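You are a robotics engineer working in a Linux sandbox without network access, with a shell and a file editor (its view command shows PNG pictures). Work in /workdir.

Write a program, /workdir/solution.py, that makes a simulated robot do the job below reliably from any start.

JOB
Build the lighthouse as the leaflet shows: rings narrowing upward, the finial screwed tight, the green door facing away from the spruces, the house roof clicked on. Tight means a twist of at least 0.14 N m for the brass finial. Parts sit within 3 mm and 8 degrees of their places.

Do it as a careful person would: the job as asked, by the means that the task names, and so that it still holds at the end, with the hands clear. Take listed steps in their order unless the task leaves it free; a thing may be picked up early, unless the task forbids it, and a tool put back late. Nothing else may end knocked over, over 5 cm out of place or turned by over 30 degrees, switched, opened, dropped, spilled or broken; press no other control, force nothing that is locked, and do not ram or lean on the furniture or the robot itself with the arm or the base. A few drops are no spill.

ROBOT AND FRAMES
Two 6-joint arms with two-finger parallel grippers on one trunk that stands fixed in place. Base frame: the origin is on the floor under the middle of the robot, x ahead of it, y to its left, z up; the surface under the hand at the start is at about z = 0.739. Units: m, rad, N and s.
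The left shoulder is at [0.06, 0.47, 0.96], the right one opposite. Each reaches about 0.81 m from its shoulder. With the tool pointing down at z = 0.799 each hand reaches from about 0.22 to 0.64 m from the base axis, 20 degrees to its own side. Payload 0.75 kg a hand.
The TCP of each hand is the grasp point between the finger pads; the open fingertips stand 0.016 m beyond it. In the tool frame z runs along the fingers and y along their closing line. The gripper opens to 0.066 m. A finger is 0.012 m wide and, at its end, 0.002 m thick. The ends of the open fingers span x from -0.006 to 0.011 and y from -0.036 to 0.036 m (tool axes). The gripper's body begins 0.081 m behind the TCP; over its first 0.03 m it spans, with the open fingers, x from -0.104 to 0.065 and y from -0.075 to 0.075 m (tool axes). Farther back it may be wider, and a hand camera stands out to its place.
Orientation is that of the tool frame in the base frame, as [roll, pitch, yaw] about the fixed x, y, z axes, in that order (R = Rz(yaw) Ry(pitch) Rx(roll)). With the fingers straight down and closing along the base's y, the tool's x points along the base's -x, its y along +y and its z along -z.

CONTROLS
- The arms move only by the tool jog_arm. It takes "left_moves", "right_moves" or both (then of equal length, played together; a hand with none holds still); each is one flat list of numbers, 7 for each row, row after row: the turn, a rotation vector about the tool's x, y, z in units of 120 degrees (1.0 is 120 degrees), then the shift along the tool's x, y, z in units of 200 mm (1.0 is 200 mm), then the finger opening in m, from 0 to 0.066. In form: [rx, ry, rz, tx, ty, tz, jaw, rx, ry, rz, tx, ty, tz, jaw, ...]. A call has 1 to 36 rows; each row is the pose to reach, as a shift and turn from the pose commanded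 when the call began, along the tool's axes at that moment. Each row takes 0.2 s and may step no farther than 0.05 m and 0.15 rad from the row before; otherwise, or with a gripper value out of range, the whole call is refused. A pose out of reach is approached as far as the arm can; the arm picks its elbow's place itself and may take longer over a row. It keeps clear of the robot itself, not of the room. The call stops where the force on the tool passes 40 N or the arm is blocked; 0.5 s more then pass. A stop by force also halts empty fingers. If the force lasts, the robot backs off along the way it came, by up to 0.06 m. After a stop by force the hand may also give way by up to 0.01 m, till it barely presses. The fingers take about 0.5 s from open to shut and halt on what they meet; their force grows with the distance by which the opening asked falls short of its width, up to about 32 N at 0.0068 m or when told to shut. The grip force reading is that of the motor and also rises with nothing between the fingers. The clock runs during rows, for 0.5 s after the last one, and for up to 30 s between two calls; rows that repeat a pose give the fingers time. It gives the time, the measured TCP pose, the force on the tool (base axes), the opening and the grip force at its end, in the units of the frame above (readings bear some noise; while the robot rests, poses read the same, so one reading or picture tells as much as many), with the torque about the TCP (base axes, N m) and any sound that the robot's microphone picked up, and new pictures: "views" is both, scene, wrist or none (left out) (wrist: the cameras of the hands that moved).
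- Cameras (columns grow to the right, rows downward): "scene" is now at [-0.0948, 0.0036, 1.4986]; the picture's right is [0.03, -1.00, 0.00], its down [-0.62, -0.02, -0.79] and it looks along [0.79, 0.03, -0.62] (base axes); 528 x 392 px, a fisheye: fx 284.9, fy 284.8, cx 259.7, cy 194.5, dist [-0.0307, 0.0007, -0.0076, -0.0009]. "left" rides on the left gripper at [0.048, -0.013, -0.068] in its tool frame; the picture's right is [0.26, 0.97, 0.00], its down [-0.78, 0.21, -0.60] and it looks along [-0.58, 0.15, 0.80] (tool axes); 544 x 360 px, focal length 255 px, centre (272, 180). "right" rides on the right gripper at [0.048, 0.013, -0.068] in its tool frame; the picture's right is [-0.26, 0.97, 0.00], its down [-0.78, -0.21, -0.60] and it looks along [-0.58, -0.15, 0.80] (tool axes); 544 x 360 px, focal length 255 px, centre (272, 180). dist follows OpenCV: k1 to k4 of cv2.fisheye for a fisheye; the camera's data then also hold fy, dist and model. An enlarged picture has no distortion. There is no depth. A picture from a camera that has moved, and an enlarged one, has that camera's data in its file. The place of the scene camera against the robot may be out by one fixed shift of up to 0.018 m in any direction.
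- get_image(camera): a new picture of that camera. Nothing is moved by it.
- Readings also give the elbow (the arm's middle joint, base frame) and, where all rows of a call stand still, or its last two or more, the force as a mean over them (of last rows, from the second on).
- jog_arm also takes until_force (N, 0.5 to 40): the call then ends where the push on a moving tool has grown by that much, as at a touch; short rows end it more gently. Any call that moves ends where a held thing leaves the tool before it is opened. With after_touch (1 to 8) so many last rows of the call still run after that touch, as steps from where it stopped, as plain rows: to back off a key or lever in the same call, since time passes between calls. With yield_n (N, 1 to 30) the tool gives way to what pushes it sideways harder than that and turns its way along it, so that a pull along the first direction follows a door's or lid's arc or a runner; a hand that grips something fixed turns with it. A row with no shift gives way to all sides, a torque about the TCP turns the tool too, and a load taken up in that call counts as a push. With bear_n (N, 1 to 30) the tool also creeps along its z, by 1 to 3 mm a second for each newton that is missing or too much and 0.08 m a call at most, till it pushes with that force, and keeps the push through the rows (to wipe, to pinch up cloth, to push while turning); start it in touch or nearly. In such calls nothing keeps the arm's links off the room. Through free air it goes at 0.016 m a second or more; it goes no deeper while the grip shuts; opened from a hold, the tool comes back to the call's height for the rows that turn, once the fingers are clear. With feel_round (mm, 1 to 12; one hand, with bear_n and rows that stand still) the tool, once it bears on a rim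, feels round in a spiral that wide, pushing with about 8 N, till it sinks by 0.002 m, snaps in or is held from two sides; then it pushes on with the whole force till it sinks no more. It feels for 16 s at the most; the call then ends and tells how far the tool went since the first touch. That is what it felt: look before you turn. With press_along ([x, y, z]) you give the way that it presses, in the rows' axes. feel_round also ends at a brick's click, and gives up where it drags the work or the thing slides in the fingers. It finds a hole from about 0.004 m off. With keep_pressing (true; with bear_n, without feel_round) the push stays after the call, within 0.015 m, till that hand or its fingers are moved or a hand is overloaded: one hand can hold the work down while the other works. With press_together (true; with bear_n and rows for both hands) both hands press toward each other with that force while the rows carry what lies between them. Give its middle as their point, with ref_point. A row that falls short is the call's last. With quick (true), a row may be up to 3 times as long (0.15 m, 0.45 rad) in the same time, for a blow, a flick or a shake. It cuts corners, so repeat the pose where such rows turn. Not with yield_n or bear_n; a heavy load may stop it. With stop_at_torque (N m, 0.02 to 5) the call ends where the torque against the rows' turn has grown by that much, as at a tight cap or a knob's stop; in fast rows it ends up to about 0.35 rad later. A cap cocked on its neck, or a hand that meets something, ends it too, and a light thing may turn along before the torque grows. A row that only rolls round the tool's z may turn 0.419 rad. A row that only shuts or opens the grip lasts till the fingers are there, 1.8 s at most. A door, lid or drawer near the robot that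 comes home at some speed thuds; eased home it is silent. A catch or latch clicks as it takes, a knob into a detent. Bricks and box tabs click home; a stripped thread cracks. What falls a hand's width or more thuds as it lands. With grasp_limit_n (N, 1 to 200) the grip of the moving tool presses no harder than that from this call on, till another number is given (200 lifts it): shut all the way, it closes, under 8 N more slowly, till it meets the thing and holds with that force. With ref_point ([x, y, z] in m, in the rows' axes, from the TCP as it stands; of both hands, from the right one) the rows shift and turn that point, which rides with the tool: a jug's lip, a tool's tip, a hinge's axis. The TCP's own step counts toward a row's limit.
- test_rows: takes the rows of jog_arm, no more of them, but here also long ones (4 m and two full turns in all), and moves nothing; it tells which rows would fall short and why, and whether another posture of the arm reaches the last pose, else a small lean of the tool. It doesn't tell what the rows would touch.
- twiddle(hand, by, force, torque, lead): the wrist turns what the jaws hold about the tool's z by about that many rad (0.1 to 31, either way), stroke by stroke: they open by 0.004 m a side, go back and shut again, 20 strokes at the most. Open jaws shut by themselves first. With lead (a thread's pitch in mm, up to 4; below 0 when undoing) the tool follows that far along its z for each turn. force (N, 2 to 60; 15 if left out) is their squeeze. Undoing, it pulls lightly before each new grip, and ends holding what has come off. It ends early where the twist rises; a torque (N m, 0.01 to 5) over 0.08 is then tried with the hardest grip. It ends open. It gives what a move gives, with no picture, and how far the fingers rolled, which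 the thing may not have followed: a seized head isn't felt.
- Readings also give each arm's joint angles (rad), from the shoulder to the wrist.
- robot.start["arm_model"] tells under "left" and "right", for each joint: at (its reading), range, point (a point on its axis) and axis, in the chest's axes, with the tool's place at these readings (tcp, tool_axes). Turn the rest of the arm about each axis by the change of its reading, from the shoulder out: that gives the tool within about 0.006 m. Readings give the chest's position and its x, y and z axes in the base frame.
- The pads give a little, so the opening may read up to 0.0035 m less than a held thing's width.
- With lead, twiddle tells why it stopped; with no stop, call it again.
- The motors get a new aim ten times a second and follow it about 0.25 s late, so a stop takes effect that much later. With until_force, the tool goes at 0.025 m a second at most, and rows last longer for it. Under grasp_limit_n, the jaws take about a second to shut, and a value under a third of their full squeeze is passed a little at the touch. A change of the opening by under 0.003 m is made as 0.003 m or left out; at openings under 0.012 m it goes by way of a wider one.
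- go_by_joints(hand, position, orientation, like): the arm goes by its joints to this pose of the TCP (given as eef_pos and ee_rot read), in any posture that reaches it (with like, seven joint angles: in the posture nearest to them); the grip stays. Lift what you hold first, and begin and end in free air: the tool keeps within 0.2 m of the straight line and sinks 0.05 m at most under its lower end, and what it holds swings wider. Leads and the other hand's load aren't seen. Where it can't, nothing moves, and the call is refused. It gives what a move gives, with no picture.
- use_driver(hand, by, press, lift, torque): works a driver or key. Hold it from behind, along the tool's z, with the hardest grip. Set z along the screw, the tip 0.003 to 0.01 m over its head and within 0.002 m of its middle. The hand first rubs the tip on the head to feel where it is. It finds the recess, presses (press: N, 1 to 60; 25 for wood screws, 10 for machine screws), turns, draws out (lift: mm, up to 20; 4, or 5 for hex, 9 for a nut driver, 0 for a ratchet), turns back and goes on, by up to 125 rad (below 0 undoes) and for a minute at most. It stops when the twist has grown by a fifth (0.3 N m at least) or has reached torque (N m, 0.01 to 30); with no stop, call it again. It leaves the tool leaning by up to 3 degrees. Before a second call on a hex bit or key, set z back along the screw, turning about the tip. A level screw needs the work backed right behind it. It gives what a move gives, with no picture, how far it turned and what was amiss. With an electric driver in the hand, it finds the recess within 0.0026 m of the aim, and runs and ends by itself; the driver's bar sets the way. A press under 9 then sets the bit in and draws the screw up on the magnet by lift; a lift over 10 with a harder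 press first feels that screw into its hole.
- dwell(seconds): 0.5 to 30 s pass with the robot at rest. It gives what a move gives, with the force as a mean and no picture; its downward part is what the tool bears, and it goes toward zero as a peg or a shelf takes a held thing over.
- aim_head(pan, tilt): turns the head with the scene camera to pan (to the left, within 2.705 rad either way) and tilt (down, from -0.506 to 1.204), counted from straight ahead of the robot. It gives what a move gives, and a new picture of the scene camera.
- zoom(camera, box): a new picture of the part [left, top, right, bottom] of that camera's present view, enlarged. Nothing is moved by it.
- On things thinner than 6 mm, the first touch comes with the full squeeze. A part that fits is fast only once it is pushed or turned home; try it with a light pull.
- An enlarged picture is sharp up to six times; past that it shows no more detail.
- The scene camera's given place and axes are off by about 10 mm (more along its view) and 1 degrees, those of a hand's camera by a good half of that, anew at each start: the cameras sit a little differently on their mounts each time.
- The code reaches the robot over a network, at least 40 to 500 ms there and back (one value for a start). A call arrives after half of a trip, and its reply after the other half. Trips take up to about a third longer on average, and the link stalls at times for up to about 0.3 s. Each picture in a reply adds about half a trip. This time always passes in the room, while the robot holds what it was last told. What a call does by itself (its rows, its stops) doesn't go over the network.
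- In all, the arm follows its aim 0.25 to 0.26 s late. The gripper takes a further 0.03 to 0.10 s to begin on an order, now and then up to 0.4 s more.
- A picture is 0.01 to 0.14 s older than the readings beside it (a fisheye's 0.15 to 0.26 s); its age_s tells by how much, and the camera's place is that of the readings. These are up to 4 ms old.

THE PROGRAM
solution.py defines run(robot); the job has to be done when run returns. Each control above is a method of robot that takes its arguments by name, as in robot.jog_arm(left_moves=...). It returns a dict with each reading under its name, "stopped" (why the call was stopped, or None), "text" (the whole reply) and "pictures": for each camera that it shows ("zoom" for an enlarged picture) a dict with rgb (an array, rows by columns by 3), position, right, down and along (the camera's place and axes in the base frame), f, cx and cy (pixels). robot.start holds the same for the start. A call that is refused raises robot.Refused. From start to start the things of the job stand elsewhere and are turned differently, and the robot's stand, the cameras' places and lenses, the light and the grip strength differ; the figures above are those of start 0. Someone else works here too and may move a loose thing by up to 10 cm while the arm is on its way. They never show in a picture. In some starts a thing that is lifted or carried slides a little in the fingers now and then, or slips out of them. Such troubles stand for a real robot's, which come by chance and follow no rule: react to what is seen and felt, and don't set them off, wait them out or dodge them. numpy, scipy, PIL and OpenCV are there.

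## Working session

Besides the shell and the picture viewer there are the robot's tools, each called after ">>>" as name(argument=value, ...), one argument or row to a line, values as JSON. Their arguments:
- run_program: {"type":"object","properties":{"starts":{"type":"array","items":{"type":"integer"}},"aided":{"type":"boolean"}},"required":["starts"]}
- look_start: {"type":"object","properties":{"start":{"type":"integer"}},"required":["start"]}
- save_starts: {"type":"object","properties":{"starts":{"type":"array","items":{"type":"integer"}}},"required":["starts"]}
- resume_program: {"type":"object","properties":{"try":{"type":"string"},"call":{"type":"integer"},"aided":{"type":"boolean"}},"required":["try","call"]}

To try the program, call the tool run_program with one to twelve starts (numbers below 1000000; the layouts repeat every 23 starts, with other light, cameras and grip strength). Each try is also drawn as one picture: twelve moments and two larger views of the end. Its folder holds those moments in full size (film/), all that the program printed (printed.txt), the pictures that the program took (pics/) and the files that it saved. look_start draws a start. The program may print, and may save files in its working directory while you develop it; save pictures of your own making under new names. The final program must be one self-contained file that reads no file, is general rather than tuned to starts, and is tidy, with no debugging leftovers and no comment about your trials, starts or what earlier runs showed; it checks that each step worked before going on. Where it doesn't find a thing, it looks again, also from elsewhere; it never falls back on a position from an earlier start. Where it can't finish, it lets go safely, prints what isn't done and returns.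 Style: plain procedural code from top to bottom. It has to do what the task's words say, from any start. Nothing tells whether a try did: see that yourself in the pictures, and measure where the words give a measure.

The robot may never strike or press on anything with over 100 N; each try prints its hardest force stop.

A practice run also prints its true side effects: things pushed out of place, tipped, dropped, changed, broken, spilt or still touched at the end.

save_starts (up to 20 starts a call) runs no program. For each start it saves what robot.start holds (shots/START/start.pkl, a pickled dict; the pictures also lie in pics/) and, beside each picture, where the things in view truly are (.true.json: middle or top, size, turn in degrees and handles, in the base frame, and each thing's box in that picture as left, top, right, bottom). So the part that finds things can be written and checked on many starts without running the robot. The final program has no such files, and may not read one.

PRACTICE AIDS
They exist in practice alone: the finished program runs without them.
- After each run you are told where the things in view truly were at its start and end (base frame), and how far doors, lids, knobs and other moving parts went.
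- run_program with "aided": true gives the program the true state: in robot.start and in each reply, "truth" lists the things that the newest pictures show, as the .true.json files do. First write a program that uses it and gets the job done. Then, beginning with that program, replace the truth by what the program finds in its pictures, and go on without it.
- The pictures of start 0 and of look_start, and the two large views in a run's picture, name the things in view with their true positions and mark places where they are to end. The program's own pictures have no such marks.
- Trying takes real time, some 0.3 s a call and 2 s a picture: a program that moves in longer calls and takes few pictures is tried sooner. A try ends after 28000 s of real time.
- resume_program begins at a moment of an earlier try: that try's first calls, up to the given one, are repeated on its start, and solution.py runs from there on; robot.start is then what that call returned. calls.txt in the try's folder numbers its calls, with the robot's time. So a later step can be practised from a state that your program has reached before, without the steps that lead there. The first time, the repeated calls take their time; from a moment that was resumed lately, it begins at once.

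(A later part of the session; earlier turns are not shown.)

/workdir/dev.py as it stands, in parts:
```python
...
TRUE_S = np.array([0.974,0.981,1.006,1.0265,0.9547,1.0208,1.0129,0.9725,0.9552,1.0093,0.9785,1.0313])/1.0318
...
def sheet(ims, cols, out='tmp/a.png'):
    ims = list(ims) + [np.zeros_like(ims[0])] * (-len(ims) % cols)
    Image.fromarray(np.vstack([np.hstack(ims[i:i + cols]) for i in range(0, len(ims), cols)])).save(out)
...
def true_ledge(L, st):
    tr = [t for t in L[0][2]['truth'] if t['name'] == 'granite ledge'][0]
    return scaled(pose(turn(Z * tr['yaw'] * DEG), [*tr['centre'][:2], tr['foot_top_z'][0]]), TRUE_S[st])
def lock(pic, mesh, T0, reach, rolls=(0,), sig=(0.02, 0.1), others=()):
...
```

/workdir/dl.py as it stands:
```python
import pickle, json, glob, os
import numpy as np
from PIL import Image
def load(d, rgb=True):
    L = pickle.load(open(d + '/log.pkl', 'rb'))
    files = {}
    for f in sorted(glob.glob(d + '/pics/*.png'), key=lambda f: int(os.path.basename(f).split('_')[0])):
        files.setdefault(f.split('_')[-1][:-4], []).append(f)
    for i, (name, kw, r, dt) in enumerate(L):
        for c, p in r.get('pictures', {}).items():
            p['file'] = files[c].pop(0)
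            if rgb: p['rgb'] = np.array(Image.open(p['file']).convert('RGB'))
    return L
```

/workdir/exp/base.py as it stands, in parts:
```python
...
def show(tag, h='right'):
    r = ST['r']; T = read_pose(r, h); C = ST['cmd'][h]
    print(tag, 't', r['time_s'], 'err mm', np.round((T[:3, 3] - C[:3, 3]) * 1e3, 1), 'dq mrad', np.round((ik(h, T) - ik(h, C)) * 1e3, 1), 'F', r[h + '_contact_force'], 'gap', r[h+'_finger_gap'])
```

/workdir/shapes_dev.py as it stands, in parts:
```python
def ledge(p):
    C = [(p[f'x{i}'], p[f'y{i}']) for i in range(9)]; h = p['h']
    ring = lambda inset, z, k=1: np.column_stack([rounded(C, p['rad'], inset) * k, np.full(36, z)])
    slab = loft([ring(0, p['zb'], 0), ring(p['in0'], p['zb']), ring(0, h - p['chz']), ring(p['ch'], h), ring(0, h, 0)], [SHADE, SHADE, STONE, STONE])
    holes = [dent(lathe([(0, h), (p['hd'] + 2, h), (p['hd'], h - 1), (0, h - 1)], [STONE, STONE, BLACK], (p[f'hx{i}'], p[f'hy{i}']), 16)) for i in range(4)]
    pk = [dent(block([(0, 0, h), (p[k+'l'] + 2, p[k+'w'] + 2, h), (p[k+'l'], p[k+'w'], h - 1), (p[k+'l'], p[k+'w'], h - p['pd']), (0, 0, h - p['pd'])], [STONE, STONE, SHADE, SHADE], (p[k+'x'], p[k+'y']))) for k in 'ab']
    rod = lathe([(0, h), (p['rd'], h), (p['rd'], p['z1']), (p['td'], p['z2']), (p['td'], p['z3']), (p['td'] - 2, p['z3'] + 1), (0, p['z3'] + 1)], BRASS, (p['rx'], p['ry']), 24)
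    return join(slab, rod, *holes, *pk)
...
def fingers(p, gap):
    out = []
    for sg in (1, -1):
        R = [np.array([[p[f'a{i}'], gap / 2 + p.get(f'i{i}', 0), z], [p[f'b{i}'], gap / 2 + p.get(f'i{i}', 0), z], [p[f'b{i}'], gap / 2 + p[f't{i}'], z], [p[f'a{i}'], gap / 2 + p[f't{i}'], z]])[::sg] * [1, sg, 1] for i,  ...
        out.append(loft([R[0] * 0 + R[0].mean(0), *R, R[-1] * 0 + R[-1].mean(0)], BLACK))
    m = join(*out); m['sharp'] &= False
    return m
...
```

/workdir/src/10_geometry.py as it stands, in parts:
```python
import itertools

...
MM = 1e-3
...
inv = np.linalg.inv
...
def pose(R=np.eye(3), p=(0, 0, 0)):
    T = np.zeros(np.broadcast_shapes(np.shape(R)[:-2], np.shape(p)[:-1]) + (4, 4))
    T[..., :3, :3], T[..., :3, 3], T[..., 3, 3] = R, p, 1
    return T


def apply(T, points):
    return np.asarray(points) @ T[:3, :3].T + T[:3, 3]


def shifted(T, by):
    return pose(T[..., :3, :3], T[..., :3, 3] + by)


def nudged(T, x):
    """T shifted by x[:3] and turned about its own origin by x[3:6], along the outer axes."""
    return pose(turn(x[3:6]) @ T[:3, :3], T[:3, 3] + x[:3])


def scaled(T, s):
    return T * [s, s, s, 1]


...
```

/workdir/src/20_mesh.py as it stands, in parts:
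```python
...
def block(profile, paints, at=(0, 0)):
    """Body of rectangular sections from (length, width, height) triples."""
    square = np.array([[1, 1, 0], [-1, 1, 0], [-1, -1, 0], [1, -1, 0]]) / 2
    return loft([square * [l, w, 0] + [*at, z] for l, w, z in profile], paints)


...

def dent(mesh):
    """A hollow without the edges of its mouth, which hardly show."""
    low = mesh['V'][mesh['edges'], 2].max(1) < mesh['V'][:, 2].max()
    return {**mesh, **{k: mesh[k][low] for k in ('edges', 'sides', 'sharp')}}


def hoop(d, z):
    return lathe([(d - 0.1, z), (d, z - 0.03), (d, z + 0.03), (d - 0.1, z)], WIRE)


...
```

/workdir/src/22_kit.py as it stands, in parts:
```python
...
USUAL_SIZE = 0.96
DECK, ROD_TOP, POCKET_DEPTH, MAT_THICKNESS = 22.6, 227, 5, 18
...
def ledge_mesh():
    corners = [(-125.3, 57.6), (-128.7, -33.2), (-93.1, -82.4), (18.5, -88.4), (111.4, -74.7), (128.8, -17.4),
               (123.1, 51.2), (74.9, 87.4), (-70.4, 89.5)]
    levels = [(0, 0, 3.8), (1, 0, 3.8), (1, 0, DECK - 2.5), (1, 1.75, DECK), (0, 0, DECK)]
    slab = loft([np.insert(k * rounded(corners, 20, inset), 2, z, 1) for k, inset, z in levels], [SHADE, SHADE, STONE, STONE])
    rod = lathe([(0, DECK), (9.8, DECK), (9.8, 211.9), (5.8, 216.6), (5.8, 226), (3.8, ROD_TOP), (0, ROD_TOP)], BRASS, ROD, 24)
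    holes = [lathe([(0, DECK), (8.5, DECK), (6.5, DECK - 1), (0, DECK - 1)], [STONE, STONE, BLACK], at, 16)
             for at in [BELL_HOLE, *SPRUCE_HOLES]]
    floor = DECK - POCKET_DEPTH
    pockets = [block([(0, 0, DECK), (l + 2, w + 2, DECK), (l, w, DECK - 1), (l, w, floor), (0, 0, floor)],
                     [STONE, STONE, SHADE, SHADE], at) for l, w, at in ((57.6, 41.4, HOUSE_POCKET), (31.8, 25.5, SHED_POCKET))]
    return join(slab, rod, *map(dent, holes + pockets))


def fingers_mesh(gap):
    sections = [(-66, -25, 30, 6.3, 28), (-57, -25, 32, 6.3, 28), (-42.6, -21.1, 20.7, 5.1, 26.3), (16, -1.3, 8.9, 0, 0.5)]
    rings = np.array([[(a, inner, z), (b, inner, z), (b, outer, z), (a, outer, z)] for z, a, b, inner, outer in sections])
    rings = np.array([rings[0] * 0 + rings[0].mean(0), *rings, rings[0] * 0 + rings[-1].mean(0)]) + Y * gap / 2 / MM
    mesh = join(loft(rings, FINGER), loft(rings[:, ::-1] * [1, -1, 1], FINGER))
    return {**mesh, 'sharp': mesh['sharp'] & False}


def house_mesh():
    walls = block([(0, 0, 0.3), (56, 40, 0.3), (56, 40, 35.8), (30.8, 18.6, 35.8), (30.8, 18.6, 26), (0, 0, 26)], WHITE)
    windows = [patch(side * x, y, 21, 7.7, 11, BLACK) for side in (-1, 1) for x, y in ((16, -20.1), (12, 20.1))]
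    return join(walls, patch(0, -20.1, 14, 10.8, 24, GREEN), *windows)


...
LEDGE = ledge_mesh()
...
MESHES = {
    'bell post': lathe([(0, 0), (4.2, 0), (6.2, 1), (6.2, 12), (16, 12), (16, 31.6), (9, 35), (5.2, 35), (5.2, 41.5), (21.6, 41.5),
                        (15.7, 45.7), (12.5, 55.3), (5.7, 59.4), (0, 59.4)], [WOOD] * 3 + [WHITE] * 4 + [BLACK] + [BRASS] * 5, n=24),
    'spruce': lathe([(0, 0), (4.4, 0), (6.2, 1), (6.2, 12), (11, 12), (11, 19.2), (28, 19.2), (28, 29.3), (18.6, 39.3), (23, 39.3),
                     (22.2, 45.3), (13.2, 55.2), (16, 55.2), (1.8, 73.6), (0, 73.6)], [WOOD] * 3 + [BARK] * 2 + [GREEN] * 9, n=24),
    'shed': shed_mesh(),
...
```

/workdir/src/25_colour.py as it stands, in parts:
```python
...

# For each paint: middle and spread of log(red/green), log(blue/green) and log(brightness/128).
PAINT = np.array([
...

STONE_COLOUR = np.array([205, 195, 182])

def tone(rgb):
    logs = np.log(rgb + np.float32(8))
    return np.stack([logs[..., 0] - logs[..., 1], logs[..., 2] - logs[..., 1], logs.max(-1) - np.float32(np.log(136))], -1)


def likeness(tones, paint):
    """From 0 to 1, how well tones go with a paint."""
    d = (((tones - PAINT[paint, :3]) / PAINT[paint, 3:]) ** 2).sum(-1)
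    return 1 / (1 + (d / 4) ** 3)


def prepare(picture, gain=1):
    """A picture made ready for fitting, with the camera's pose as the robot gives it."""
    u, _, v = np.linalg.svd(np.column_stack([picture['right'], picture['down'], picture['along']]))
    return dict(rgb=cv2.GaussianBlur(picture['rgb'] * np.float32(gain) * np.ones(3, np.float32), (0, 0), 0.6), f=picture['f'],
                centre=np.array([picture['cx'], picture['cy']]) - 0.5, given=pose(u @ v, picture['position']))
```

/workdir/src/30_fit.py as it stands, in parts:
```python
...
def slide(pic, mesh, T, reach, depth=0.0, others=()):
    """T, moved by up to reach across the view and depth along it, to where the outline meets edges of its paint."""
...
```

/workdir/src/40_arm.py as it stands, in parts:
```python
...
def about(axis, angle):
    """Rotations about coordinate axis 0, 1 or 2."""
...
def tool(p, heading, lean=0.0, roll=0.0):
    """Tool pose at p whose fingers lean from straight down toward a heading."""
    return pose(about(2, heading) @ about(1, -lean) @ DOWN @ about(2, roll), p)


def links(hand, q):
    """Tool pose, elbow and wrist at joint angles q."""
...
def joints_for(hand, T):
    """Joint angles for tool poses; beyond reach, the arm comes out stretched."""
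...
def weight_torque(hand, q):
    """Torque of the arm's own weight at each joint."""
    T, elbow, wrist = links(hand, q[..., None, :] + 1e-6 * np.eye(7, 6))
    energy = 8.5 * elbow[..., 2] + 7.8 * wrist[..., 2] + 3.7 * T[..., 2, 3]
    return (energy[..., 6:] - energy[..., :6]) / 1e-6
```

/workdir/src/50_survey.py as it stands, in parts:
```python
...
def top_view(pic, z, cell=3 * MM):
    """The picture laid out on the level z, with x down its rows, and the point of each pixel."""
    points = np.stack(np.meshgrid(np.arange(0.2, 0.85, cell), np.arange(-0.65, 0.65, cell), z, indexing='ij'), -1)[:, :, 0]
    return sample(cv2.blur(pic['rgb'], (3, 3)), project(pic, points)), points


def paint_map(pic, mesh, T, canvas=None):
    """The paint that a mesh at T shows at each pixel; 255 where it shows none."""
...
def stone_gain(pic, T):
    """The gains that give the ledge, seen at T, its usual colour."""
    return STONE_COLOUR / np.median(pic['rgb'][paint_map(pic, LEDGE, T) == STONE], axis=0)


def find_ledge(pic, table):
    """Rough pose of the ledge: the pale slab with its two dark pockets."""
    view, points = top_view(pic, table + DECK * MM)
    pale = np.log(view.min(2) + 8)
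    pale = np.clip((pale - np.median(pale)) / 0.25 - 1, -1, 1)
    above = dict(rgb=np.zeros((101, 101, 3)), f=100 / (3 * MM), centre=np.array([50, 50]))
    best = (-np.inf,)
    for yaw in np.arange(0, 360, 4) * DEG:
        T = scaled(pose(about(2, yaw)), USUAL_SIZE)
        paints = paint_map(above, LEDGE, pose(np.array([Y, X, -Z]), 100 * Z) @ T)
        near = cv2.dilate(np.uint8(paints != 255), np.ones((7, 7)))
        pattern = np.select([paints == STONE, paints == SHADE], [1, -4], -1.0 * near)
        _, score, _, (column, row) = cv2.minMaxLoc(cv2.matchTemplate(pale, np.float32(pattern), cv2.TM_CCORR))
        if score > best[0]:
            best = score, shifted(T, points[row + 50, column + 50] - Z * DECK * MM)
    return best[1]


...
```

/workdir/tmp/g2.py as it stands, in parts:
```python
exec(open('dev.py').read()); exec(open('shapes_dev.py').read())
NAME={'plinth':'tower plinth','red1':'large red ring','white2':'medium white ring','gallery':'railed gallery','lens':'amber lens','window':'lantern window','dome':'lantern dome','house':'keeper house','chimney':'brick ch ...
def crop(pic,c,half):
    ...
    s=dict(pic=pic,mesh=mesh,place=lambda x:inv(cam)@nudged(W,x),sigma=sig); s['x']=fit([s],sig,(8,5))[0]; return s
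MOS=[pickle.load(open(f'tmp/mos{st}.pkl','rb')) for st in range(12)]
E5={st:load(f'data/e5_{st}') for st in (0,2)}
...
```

View /workdir/tmp/a.png

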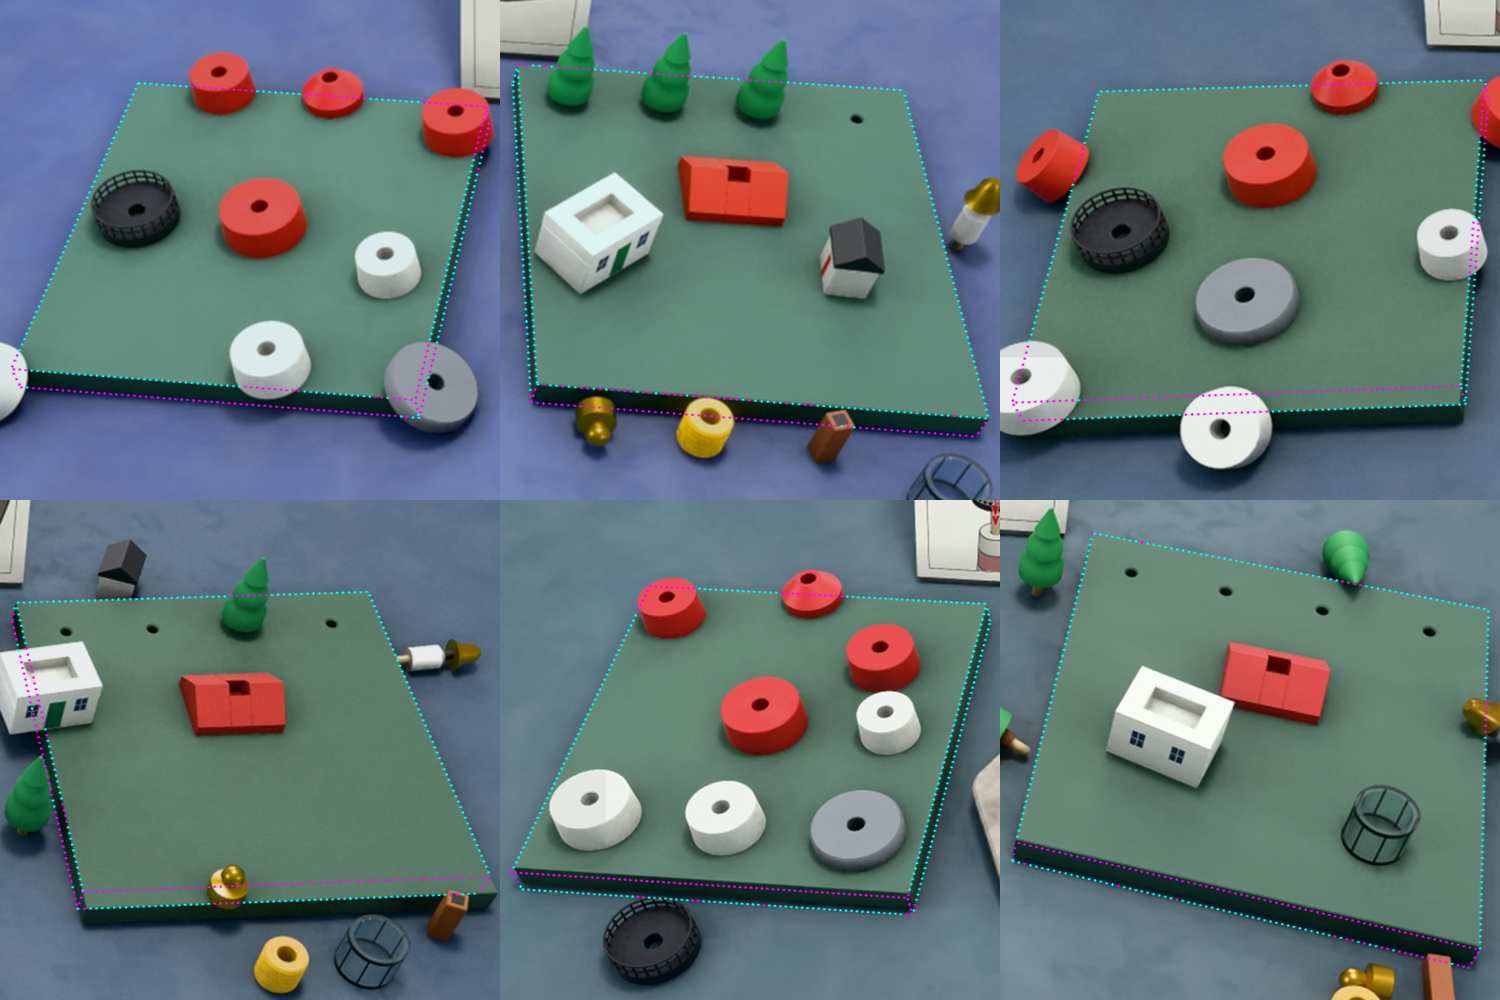

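```bash
cd /workdir && python3 - <<'E'
s=open('src/20_mesh.py').read()
a=s.index("def dent"); b=s.index("def hoop")
s=s[:a]+'''def showing(mesh, edges):
    """The mesh with only some of its edges to be looked for."""
    return {**mesh, **{k: mesh[k][edges] for k in ('edges', 'sides', 'sharp')}}


def dent(mesh):
    """A hollow without the edges of its mouth, which hardly show."""
    return showing(mesh, mesh['V'][mesh['edges'], 2].max(1) < mesh['V'][:, 2].max())


'''+s[b:]
open('src/20_mesh.py','w').write(s)
s=open('src/22_kit.py').read()
s=s.replace("def fingers_mesh",'''def mat_mesh():
    mesh = block([(0, 0, 0), (260, 250, 0), (260, 250, MAT_THICKNESS), (0, 0, MAT_THICKNESS)], [FINGER, FINGER, MAT])
    return showing(mesh, mesh['V'][mesh['edges'], 2].min(1) > 0)


def fingers_mesh''')
import re
s=re.sub(r"SLAB = .*","PAD = mat_mesh()",s)
open('src/22_kit.py','w').write(s)
s=open('src/50_survey.py').read()
a=s.index("def find_ledge")
s=s[:a]+'''def find_flat(shown, points, mesh, weights):
    """Rough pose of a flat thing in a top view, from the weight that each of its paints has in shown."""
    above = dict(rgb=np.zeros((129, 129, 3)), f=100 / (3 * MM), centre=np.array([64, 64]))
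    shown = np.pad(np.float32(shown), 64)
    best = (-np.inf,)
    for yaw in np.arange(0, 360, 3) * DEG:
        T = scaled(pose(about(2, yaw)), USUAL_SIZE)
        paints = paint_map(above, mesh, pose(np.array([Y, X, -Z]), 100 * Z) @ T)
        around = cv2.dilate(np.uint8(paints != 255), np.ones((7, 7)))
        pattern = np.select([paints == paint for paint in weights], list(weights.values()), -1.0 * around)
        _, score, _, (column, row) = cv2.minMaxLoc(cv2.matchTemplate(shown, np.float32(pattern), cv2.TM_CCORR))
        if score > best[0]:
            best = score, shifted(T, points[row, column])
    return best[1]


def find_ledge(pic, table):
    view, points = top_view(pic, table + DECK * MM)
    pale = np.log(view.min(2) + 8)
    pale = np.clip((pale - np.median(pale)) / 0.25 - 1, -1, 1)
    return find_flat(pale, points - Z * DECK * MM, LEDGE, {STONE: 1, SHADE: -4})


def find_mats(pic, ledge):
    """Rough poses of the green mats to the left and to the right of the ledge."""
    view, points = top_view(pic, ledge[2, 3] + MAT_THICKNESS * MM)
    tones = tone(view)
    green = np.where((tones[..., 0] < -0.1) & (tones[..., 1] < np.median(tones[:40, 120:-120, 1]) - 0.16), 1, -1)
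    return [scaled(find_flat(green * (side * (points[..., 1] - ledge[1, 3]) > 0), points - Z * MAT_THICKNESS * MM, PAD, {MAT: 1}),
                   ledge[2, 2] / USUAL_SIZE) for side in (1, -1)]


'''
open('src/50_survey.py','w').write(s)
E
cat > tmp/g3.py <<'E'
exec(open('dev.py').read())
NAME={'tower plinth':'plinth','railed gallery':'gallery','amber lens':'lens','lantern window':'window','lantern dome':'dome','keeper house':'house','brick chimney':'chimney','oil shed':'shed','toy spruce':'spruce'}
data={}
for st in range(12):
    M=pickle.load(open(f'tmp/mos{st}.pkl','rb')); t=time.time(); pic=prepare(M['m']); pic['camera']=pic['given']
    W=find_ledge(pic,.74); g=stone_gain(pic,inv(pic['camera'])@W); pic=prepare(M['m'],g); pic['camera']=M['cam']
    mats=find_mats(pic,M['W']); S=[dict(pic=pic,mesh=PAD,place=lambda x,k=k:inv(pic['camera'])@nudged(mats[k],np.insert(x[3*k:3*k+3],2,[0,0,0]))) for k in (0,1)]
    x,_=fit(S,[.01,.01,.05]*2,(16,8,4,3)); M['mats']=[M['cam']@s['place'](x) for s in S]; M['gain']=g; pickle.dump(M,open(f'tmp/mos{st}.pkl','wb'))
    print(st,round(time.time()-t,1),(W-M['W'])[:3,3]*1e3,x*1e3,np.array([s['support'] for s in S]))
    def take(key,mesh,T):
        pm=paint_map(pic,mesh,T)
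        for p in np.unique(pm)[:-1]:
            m=cv2.erode(np.uint8(pm==p),np.ones((4,4)))>0; v=tone(pic['rgb'][m])
            if len(v): data.setdefault(p,[]).append(v[np.random.randint(len(v),size=min(len(v),150))])
    for a in M['truth'][1:]:
        if a['tilt']==0:
            mesh=MESHES[NAME.get(a['name'],a['name'])]; W=scaled(pose(about(2,a['yaw']*DEG),[*a['centre'][:2],a['foot_top_z'][0]]),TRUE_S[st])
            take(a['name'],mesh,lock(pic,mesh,inv(M['cam'])@W,10,sig=(.003,.02))['T'])
    take('ledge',LEDGE,inv(M['cam'])@M['W'])
    for T in M['mats']: take('mat',PAD,inv(M['cam'])@T)
    data.setdefault(15,[]).append(tone(pic['rgb'][720:790:7,500:2000:70]).reshape(-1,3))
cols=[(255,0,0),(0,200,0),(160,120,0),(255,200,0),(200,100,50),(220,180,130),(90,50,20),(255,0,255),(120,120,120),(0,0,0),(255,160,160),(0,180,255),(100,160,140),(0,70,40),(0,0,0),(0,0,255)]
im=np.full((900,1800,3),255,np.uint8)
for k,(a,b) in enumerate(((0,1),(1,2))):
    for v in np.arange(-2,2.1,.5):
        u=int(450+v*200); cv2.line(im,(u+900*k,0),(u+900*k,900),(225,)*3); cv2.line(im,(900*k,u),(900*k+900,u),(225,)*3); cv2.putText(im,str(v),(u+900*k,890),0,.4,0); cv2.putText(im,str(-v),(900*k,u),0,.4,0)
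    for p,v in data.items():
        for t in np.concatenate(v)[:3000]: cv2.circle(im,(int(450+t[a]*200)+900*k,int(450-t[b]*200)),1,cols[p],-1)
Image.fromarray(im).save('tmp/a.png')
for p in sorted(data): v=np.concatenate(data[p]); print(p,len(v),np.percentile(v,[5,50,95],axis=0).T.ravel())
E
python3 tmp/g3.py
```

```text
0 0.8 [21.  7.  1.] [ 6.95  1.5   8.46  4.57 -3.73  8.87] [0.63 0.81]
1 0.8 [-6.  1.  4.] [ 5.63  2.28 -1.91  7.19 -1.45 -1.02] [0.63 0.77]
2 0.8 [-4.  9. -4.] [10.54  0.87  0.01  5.02 -1.69  2.19] [0.48 0.8 ]
3 0.8 [13.  2.  1.] [  0.63   3.16 -13.52   4.99   0.28  37.78] [0.72 0.72]
4 0.8 [ 14. -10.  -7.] [7.94 4.85 3.33 3.76 2.93 2.15] [0.71 0.74]
5 0.8 [-19.  -7.   5.] [ -3.45   2.58  22.91  -1.17  -4.38 -12.2 ] [0.17 0.37]
6 0.8 [18.  4. -9.] [ -0.92   1.03 -21.6   -1.19   1.48  11.05] [0.75 0.16]
7 0.8 [-14.  -2.   1.] [ 5.18  0.64 17.14  6.98 -2.41 17.07] [0.61 0.76]
8 0.8 [ 21. -10.  -2.] [  5.38  -0.95  33.     4.53  -2.98 -21.51] [0.82 0.78]
9 0.8 [-11.  -2.   2.] [ 1.98  1.11 -2.13 -4.26 -1.81  0.43] [0.6  0.36]
10 0.8 [-18. -12.   5.] [ 4.92  3.41 23.11  6.05 -2.08 22.69] [0.7 0.8]
11 0.8 [-25.  -5.  -6.] [-3.9  -3.25 -6.25 -1.43  3.78 -8.1 ] [0.43 0.27]
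0 5871 [ 0.79  1.03  1.64 -1.09 -0.2   0.02 -0.31  0.44  0.58]
1 2617 [-1.88 -1.27  0.   -0.72 -0.53 -0.04 -0.74 -0.1   0.57]
2 1800 [ 0.1   0.21  0.33 -2.33 -1.68 -0.86 -0.7  -0.28  0.14]
3 1800 [ 0.11  0.18  0.37 -2.76 -1.51 -0.4  -0.15  0.39  0.6 ]
4 1650 [ 0.39  0.51  0.62 -1.07 -0.76 -0.38 -0.72 -0.48  0.12]
5 218 [-1.11  0.09  0.22 -0.85 -0.47 -0.2  -1.33 -0.94 -0.56]
7 7050 [-0.06 -0.02  0.01 -0.07 -0.02  0.01 -0.16  0.44  0.63]
8 1350 [-0.12 -0.04 -0.02  0.01  0.03  0.08 -0.68  0.22  0.31]
9 5387 [-0.69 -0.04  0.32 -0.45  0.    0.22 -1.71 -0.84  0.59]
10 1800 [ 0.04  0.05  0.06 -0.07 -0.06 -0.06  0.36  0.45  0.49]
11 2668 [-0.04 -0.    0.09 -0.07 -0.    0.03 -0.82 -0.42 -0.14]
12 3600 [-0.35 -0.28  0.93 -0.25 -0.13 -0.   -0.6  -0.02  0.51]
13 3600 [-1.1  -0.75 -0.02 -0.34 -0.08  0.18 -1.44 -1.06  0.31]
15 2640 [-0.3  -0.19 -0.13  0.05  0.12  0.3  -0.03  0.15  0.28]
```

View /workdir/tmp/a.png

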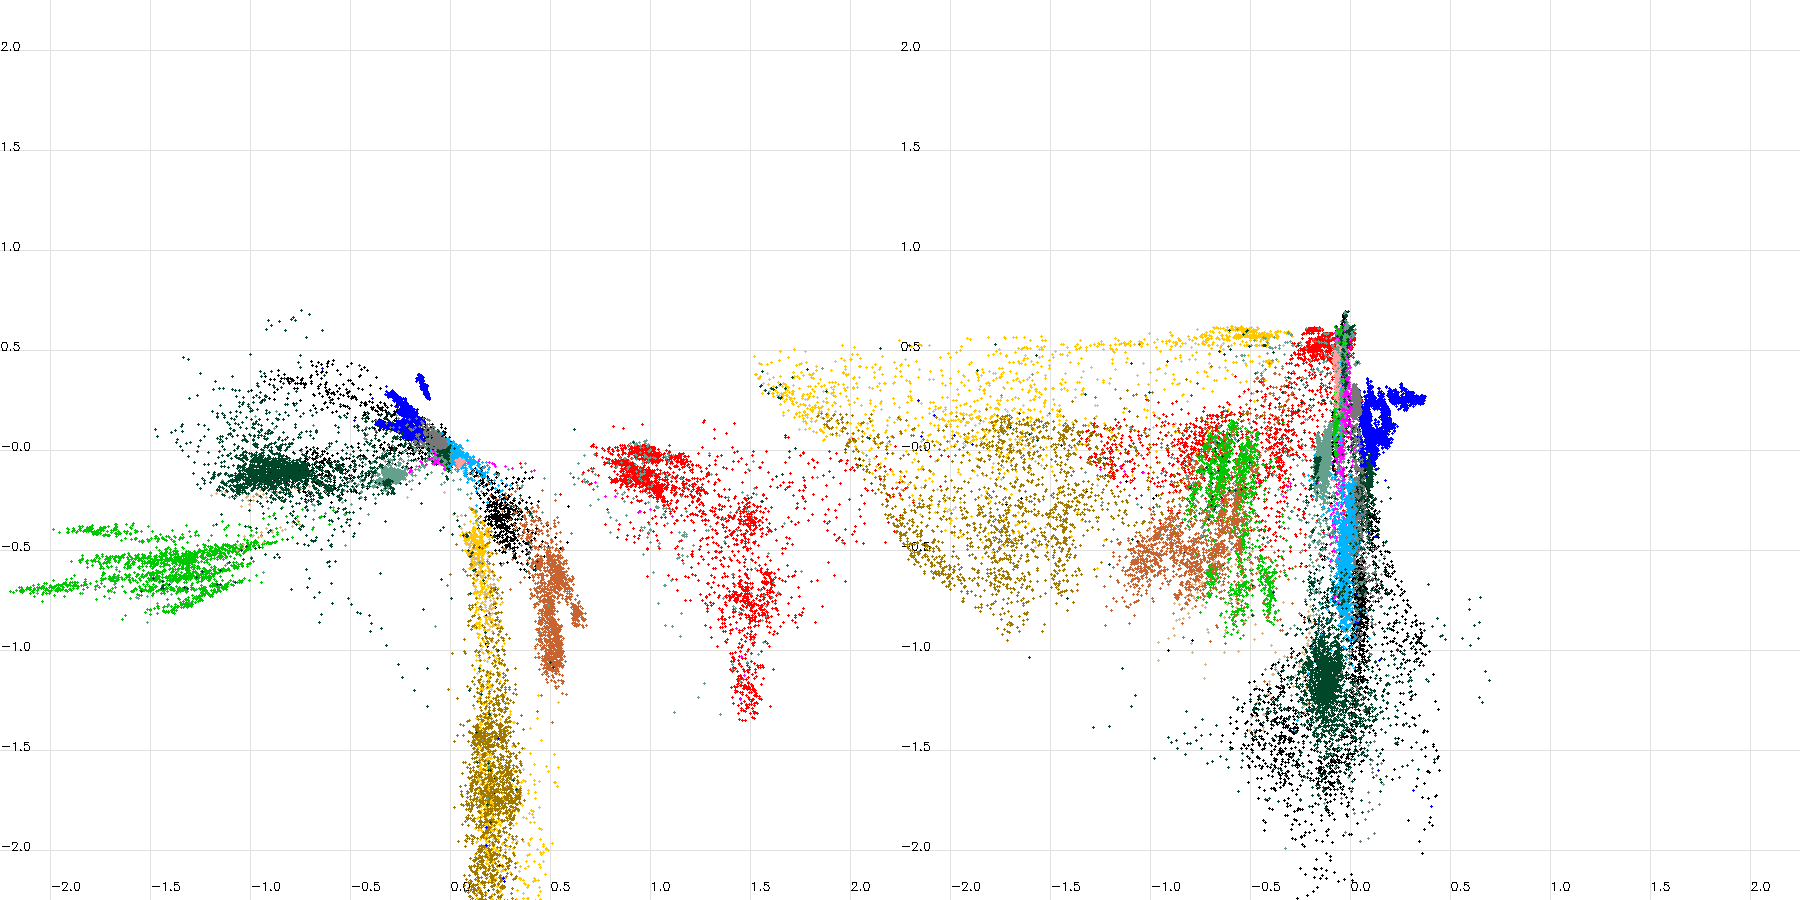

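```bash
cd /workdir && sed -i 's/FINGER/DARK/g' src/*.py && python3 - <<'E'
s=open('src/25_colour.py').read()
a=s.index("# For each paint"); b=s.index("STONE_COLOUR")
s=s[:a]+'''# For each paint, the ranges of log(red/green), log(blue/green) and log(brightness/128).
PAINT = np.float32([ranges for _, ranges in sorted({
    RED: [(0.72, 2.6), (-1.5, 0.15), (-1.1, 0.9)],
    GREEN: [(-2.6, -0.72), (-1.0, -0.33), (-1.0, 0.8)],
    BRASS: [(0.03, 0.42), (-3.0, -0.5), (-1.1, 0.6)],
    AMBER: [(0.03, 0.42), (-3.4, -0.3), (-0.3, 0.9)],
    BRICK: [(0.38, 0.72), (-1.2, -0.25), (-0.8, 0.6)],
    WOOD: [(0.05, 0.35), (-0.9, -0.18), (-1.0, 0.6)],
    BARK: [(0.25, 0.75), (-1.0, -0.2), (-1.4, 0.1)],
    WHITE: [(-0.07, 0.05), (-0.07, 0.04), (-0.15, 0.9)],
    GREY: [(-0.11, 0.0), (-0.01, 0.08), (-0.7, 0.45)],
    BLACK: [(-0.13, 0.06), (-0.06, 0.09), (-3.0, -0.3)],
    STONE: [(0.0, 0.1), (-0.11, -0.02), (0.1, 0.8)],
    SHADE: [(-0.12, 0.2), (-0.2, 0.12), (-1.3, 0.0)],
    MAT: [(-0.45, -0.19), (-0.24, -0.05), (-0.4, 0.5)],
    DARK: [(-1.2, 0.6), (-0.6, 0.7), (-3.0, -0.65)],
    WIRE: [(-1.2, 0.6), (-0.6, 0.7), (-3.0, -0.3)],
}.items())])
'''+s[b:]
a=s.index("    d = (((tones"); b=s.index("def prepare")
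s=s[:a]+'''    beyond = tones - np.clip(tones, PAINT[paint, :, 0], PAINT[paint, :, 1])
    blur = 0.025 + 0.025 * np.exp(-tones[..., 2])
    d = (beyond[..., 0] ** 2 + beyond[..., 1] ** 2) / blur ** 2 + (beyond[..., 2] / 0.2) ** 2
    return 1 / (1 + d * np.sqrt(d))


'''+s[b:]
open('src/25_colour.py','w').write(s)
s=open('src/22_kit.py').read()
s=s.replace("[STONE, STONE, BLACK], at, 16","[STONE, STONE, DARK], at, 16").replace("7.7, 11, BLACK","7.7, 11, DARK")
open('src/22_kit.py','w').write(s)
s=open('src/50_survey.py').read()
a=s.index("    tones = tone(view)\n    green"); b=s.index("    return [scaled(find_flat")
s=s[:a]+"    green = 2 * likeness(tone(view), MAT) - 1\n"+s[b:]
open('src/50_survey.py','w').write(s)
E
python3 tmp/g3.py | head -12
cat > src/45_motion.py <<'E'
# ---------------------------------------------------------------- moving the soft arms

PLAY = np.array([3, 17, 7.5, 3, 3, 3.5]) * 1e-3  # rad by which friction holds each joint back
GIVE = np.array([0, 3.1, 1.5, 6, 8, 0]) * 1e-3  # rad by which each joint sinks under 1 N m of the arm's weight
BEND = np.array([0, -0.5, 0, 0, 0, 0]) * 1e-3  # the same for what the readings do not show


def read_pose(reply, hand):
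    roll, pitch, yaw = reply[hand + '_ee_rot']
    return pose(about(2, yaw) @ about(1, pitch) @ about(0, roll), reply[hand + '_eef_pos'])


def new_arm(hand, start):
    angles = joints_for(hand, read_pose(start, hand))
    picture = prepare(start['pictures'][hand])
    return SimpleNamespace(hand=hand, command=links(hand, angles - GIVE * weight_torque(hand, angles))[0], jaw=WIDE,
                           zero=np.zeros(6), bias=np.zeros(6), way=np.zeros(6), gain=np.ones(3),
                           mount=inv(read_pose(start, hand)) @ picture['given'])


def true_angles(arm, angles):
    return angles + arm.zero + BEND * weight_torque(arm.hand, angles)


def note(w, reply):
    """Takes the arms' state from a reply."""
    for hand, arm in w.arms.items():
        arm.angles = joints_for(hand, read_pose(reply, hand))
        arm.q = true_angles(arm, arm.angles)
        arm.tcp, arm.gap = links(hand, arm.q)[0], reply[hand + '_finger_gap']
        arm.force = np.array(reply.get(hand + '_mean force', reply[hand + '_contact_force']))
        arm.torque = np.array(reply[hand + '_torque'])
    w.reply = reply
    return reply


E
cat > src/55_calibrate.py <<'E'
# ---------------------------------------------------------------- calibration


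def level_nudge(T, x):
    """T shifted along the table by x[:2] and turned about the vertical by x[2]."""
    return nudged(T, np.array([x[0], x[1], 0, 0, 0, x[2]]))


def finger_screen(arm, gap):
    return fingers_mesh(gap), inv(arm.mount)


def find_mount(arm, pic):
    """Corrects the place of a hand's camera by where it sees the fingers."""
    mesh, T = finger_screen(arm, pic['gap'])
    given = arm.mount
    x = np.append((inv(slide(pic, mesh, T, 16 * MM, 32 * MM)) - given)[:3, 3], [0, 0, 0])
    sight = dict(pic=pic, mesh=mesh, place=lambda x: inv(nudged(given, x)))
    arm.mount = nudged(given, fit([sight], [6 * MM] * 3 + [0.006] * 3, (12, 8, 5, 3), x)[0])
    return sight['support']


def calibrate(w, scene, shots):
    """Makes the cameras, the joints' zeros and the places of ledge and mats agree with all pictures."""
    spreads = dict(ledge=[0.02, 0.02, 0.05], height=[0.012], size=[0.03], mats=[0.02, 0.02, 0.05] * 2,
                   scene=[0.015] * 3 + [0.015] * 3,
                   **{hand: [0.008] * 3 + [0.02] * 3 + [2 * MM] * 3 + [0.006] * 3 for hand in HANDS})
    sigma = np.concatenate(list(spreads.values()))
    at = dict(zip(spreads, np.split(np.arange(len(sigma)), np.cumsum([len(v) for v in spreads.values()]))))

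    def thing(k, x):
        T = level_nudge(w.ledge, x[at['ledge']]) if k == 0 else level_nudge(w.mats[k - 1], x[at['mats']][3 * k - 3:])
        return scaled(shifted(T, Z * x[at['height']]), 1 + x[at['size'][0]])

    def camera(pic, x):
        if pic is scene:
            return nudged(w.head, x[at['scene']])
        own = x[at[pic['hand']]]
        return links(pic['hand'], pic['q'] + own[:6])[0] @ nudged(w.arms[pic['hand']].mount, own[6:])

    sights = []
    for pic in [scene, *shots]:
        own, screens = at[pic.get('hand', 'scene')], []
        if pic is not scene:
            arm = w.arms[pic['hand']]
            pic['q'], screens = true_angles(arm, pic['angles']), [finger_screen(arm, pic['gap'])]
            sights.append(dict(pic=pic, mesh=screens[0][0], free=own[6:], count=60,
                               place=lambda x, arm=arm, own=own: inv(nudged(arm.mount, x[own[6:]]))))
        for k, mesh in enumerate([LEDGE, PAD, PAD]):
            sights.append(dict(pic=pic, mesh=mesh, others=screens, free=[*range(11), *own], count=250 if k == 0 else 100,
                               place=lambda x, pic=pic, k=k: inv(camera(pic, x)) @ thing(k, x)))
    x = fit(sights, sigma, (24, 16, 10, 6, 4, 3))[0]
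    w.ledge, *w.mats = (thing(k, x) for k in range(3))
    w.head = scene['camera'] = camera(scene, x)
    w.size, w.table = w.ledge[2, 2], w.ledge[2, 3]
    for hand, arm in w.arms.items():
        arm.zero, arm.mount = arm.zero + x[at[hand][:6]], nudged(arm.mount, x[at[hand][6:]])
    return [s['support'] for s in sights if s['mesh'] is LEDGE]


E
sed -i 's/^import itertools/import itertools\nfrom types import SimpleNamespace/' src/10_geometry.py
cat > tmp/k1.py <<'E'
exec(open('dev.py').read())
for st in (3,7):
    M=pickle.load(open(f'tmp/mos{st}.pkl','rb')); L=load(f'data/e4_{st}'); start=L[0][2]; res=[]
    for sub in (slice(None),slice(0,6),slice(6,12)):
        t=time.time()
        w=SimpleNamespace(arms={h:new_arm(h,start) for h in HANDS}); pic=prepare(M['m']); w.head=pic['camera']=pic['given']
        W=find_ledge(pic,.74); pic=prepare(M['m'],stone_gain(pic,inv(w.head)@W)); pic['camera']=w.head
        s=dict(pic=pic,mesh=LEDGE,place=lambda x:inv(w.head)@scaled(level_nudge(W,x),1+x[3])); w.ledge=w.head@s['place'](fit([s],[.01,.01,.05,.04],(16,10,6))[0])
        w.mats=find_mats(pic,w.ledge); shots=[]
        for h in HANDS:
            P=[(kw,r) for n,kw,r,dt in L if kw.get('tag')=='cal' and h in r['pictures']][sub]; arm=w.arms[h]
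            mk=lambda kw,r:dict(prepare(r['pictures'][h],arm.gain),hand=h,angles=joints_for(h,read_pose(kw['last'],h)),gap=.066)
            sup=find_mount(arm,mk(*P[0])); p=mk(*P[0]); arm.gain=stone_gain(p,inv(links(h,p['angles'])[0]@arm.mount)@w.ledge); g=arm.gain.copy(); arm.gain/=arm.gain[1]
            shots+=[mk(*a) for a in P]
        sup=calibrate(w,pic,shots)
        print(st,round(time.time()-t,1),np.percentile(sup,[0,20,50]),'ledge',(w.ledge-M['W'])[:3,3]*1e3,'s',round(w.size/TRUE_S[st],4),*[a.zero*1e3 for a in w.arms.values()],g)
        res.append(w)
    for w in res[1:]:
        for h,sg in (('left',1),('right',-1)):
            for p in ([.48,0,.78],[.5,.35*sg,.78],[.5,0,.97]):
                q=joints_for(h,tool(p,-sg*.5,.5)); f=lambda w:apply(inv(w.ledge if p[1]==0 else w.mats[h=='right']),links(h,q+w.arms[h].zero)[0][:3,3])
                print((f(w)-f(res[0]))*1e3,end='')
        print()
E
python3 tmp/k1.py
```

```text
0 0.8 [21.  7.  1.] [ 3.97  1.5   8.52 -1.42 -0.73  8.89] [0.66 0.84]
1 0.8 [-6.  1.  4.] [ 2.65  2.28 -1.93  1.2   1.54 -1.02] [0.65 0.8 ]
2 0.8 [-4.  9. -4.] [ 0.35  0.94 -0.17 -0.98 -1.7   2.06] [0.82 0.85]
3 0.8 [13.  2.  1.] [ -3.1    5.1  -13.63   1.99   3.27  37.85] [0.36 0.74]
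4 0.8 [ 14. -10.  -7.] [ -1.07   1.84 -49.07   0.74  -0.11 -50.44] [0.75 0.83]
5 0.8 [-19.  -7.   5.] [  5.08   5.22 -13.65   4.35  -6.02 -12.46] [0.47 0.48]
6 0.8 [18.  4. -9.] [ -0.93   1.03 -21.62  -0.83   2.16  30.44] [0.79 0.78]
7 0.8 [-14.  -2.   1.] [  2.18   0.65 -35.31   0.95  -2.41 -35.02] [0.61 0.8 ]
8 0.8 [ 21. -10.  -2.] [ 2.37 -0.95 32.9   1.5  -2.99 30.81] [0.86 0.82]
9 0.8 [-11.  -2.   2.] [-1.01  1.11 -2.1   1.3  -0.31  1.22] [0.65 0.83]
10 0.8 [-18. -12.   5.] [  1.9    0.4  -29.31   0.03  -2.07 -29.64] [0.75 0.87]
11 0.8 [-25.  -5.  -6.] [-3.33  6.58 -5.26  4.21 -4.85 -7.14] [0.38 0.5 ]
3 7.9 [0.65 0.72 0.77] ledge [-1.46 -2.46  0.44] s 1.0027 [-13.65   3.48  -0.19  21.88 -13.28 -88.01] [  5.85   1.16   3.26 -28.74   9.02 -12.47] [0.98 0.92 0.87]
3 3.4 [0.69 0.71 0.75] ledge [-4.3  -1.19  1.94] s 1.0052 [-15.59  -8.99  16.4   20.63 -19.14 -93.7 ] [  9.83  -7.78   9.84 -27.08   9.57 -15.98] [0.98 0.92 0.87]
3 3.4 [0.68 0.73 0.77] ledge [-1.05 -3.86 -0.51] s 1.003 [-14.66  12.85 -12.45  22.68  -7.64 -90.73] [  4.51   1.99   4.51 -29.34   8.78 -11.54] [1.07 1.01 0.96]
[0.64 0.37 0.79][-0.85 -0.57 -0.  ][ 0.94  0.53 -0.04][-0.16  0.5   1.6 ][-0.24  1.06  0.72][ 0.3  -0.07  1.  ]
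[-0.28  0.13 -1.03][-0.14  0.37 -0.38][-0.32 -0.05 -0.85][-0.4  -0.04  0.03][-0.05  0.75  0.25][-0.64  0.18 -0.08]
7 7.9 [0.55 0.68 0.71] ledge [ 0.68 -1.23 -0.31] s 1.0009 [  9.12  -2.55   4.31 -29.71 -11.16  48.93] [ -4.12   9.39 -12.86   1.46  19.27 -23.9 ] [0.82 0.85 0.9 ]
7 3.7 [0.65 0.68 0.71] ledge [ 0.6  -1.73 -1.36] s 1.0024 [  8.23  -2.98   5.92 -28.99 -12.49  48.09] [ -5.75   7.29  -8.56   3.2   16.4  -26.45] [0.82 0.85 0.9 ]
7 3.5 [0.68 0.69 0.74] ledge [ 0.46 -2.17 -0.68] s 0.9978 [  8.18   1.7    0.39 -29.29 -10.47  47.14] [ -4.32   8.49 -10.62   1.56  17.75 -22.61] [0.85 0.88 0.94]
[-0.29 -0.43  0.87][-0.72 -0.62  0.85][-0.21 -0.29  0.53][0.41 0.27 1.01][-0.62 -0.25  1.03][0.18 0.44 0.62]
[-0.37  0.02 -0.88][ 0.73  0.98 -0.46][-0.22  0.22 -0.17][-0.76  0.06  0.4 ][-0.28 -0.25  0.4 ][-0.9   0.29  0.98]
```

```bash
cd /workdir && python3 - <<'E'
exec(open('dev.py').read())
ims=[]
for st in (4,9,10,8):
    M=pickle.load(open(f'tmp/mos{st}.pkl','rb')); ims.append(cv2.resize(np.clip(M['m']['rgb'][20:780,200:2400]*M['gain'],0,255).astype(np.uint8),None,fx=.68,fy=.68,interpolation=cv2.INTER_AREA))
sheet(ims,1)
E
grep -n "leaflet\|mat\b\|tray" runs/004_start4/*.txt | head
```

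```text
(no output)
```

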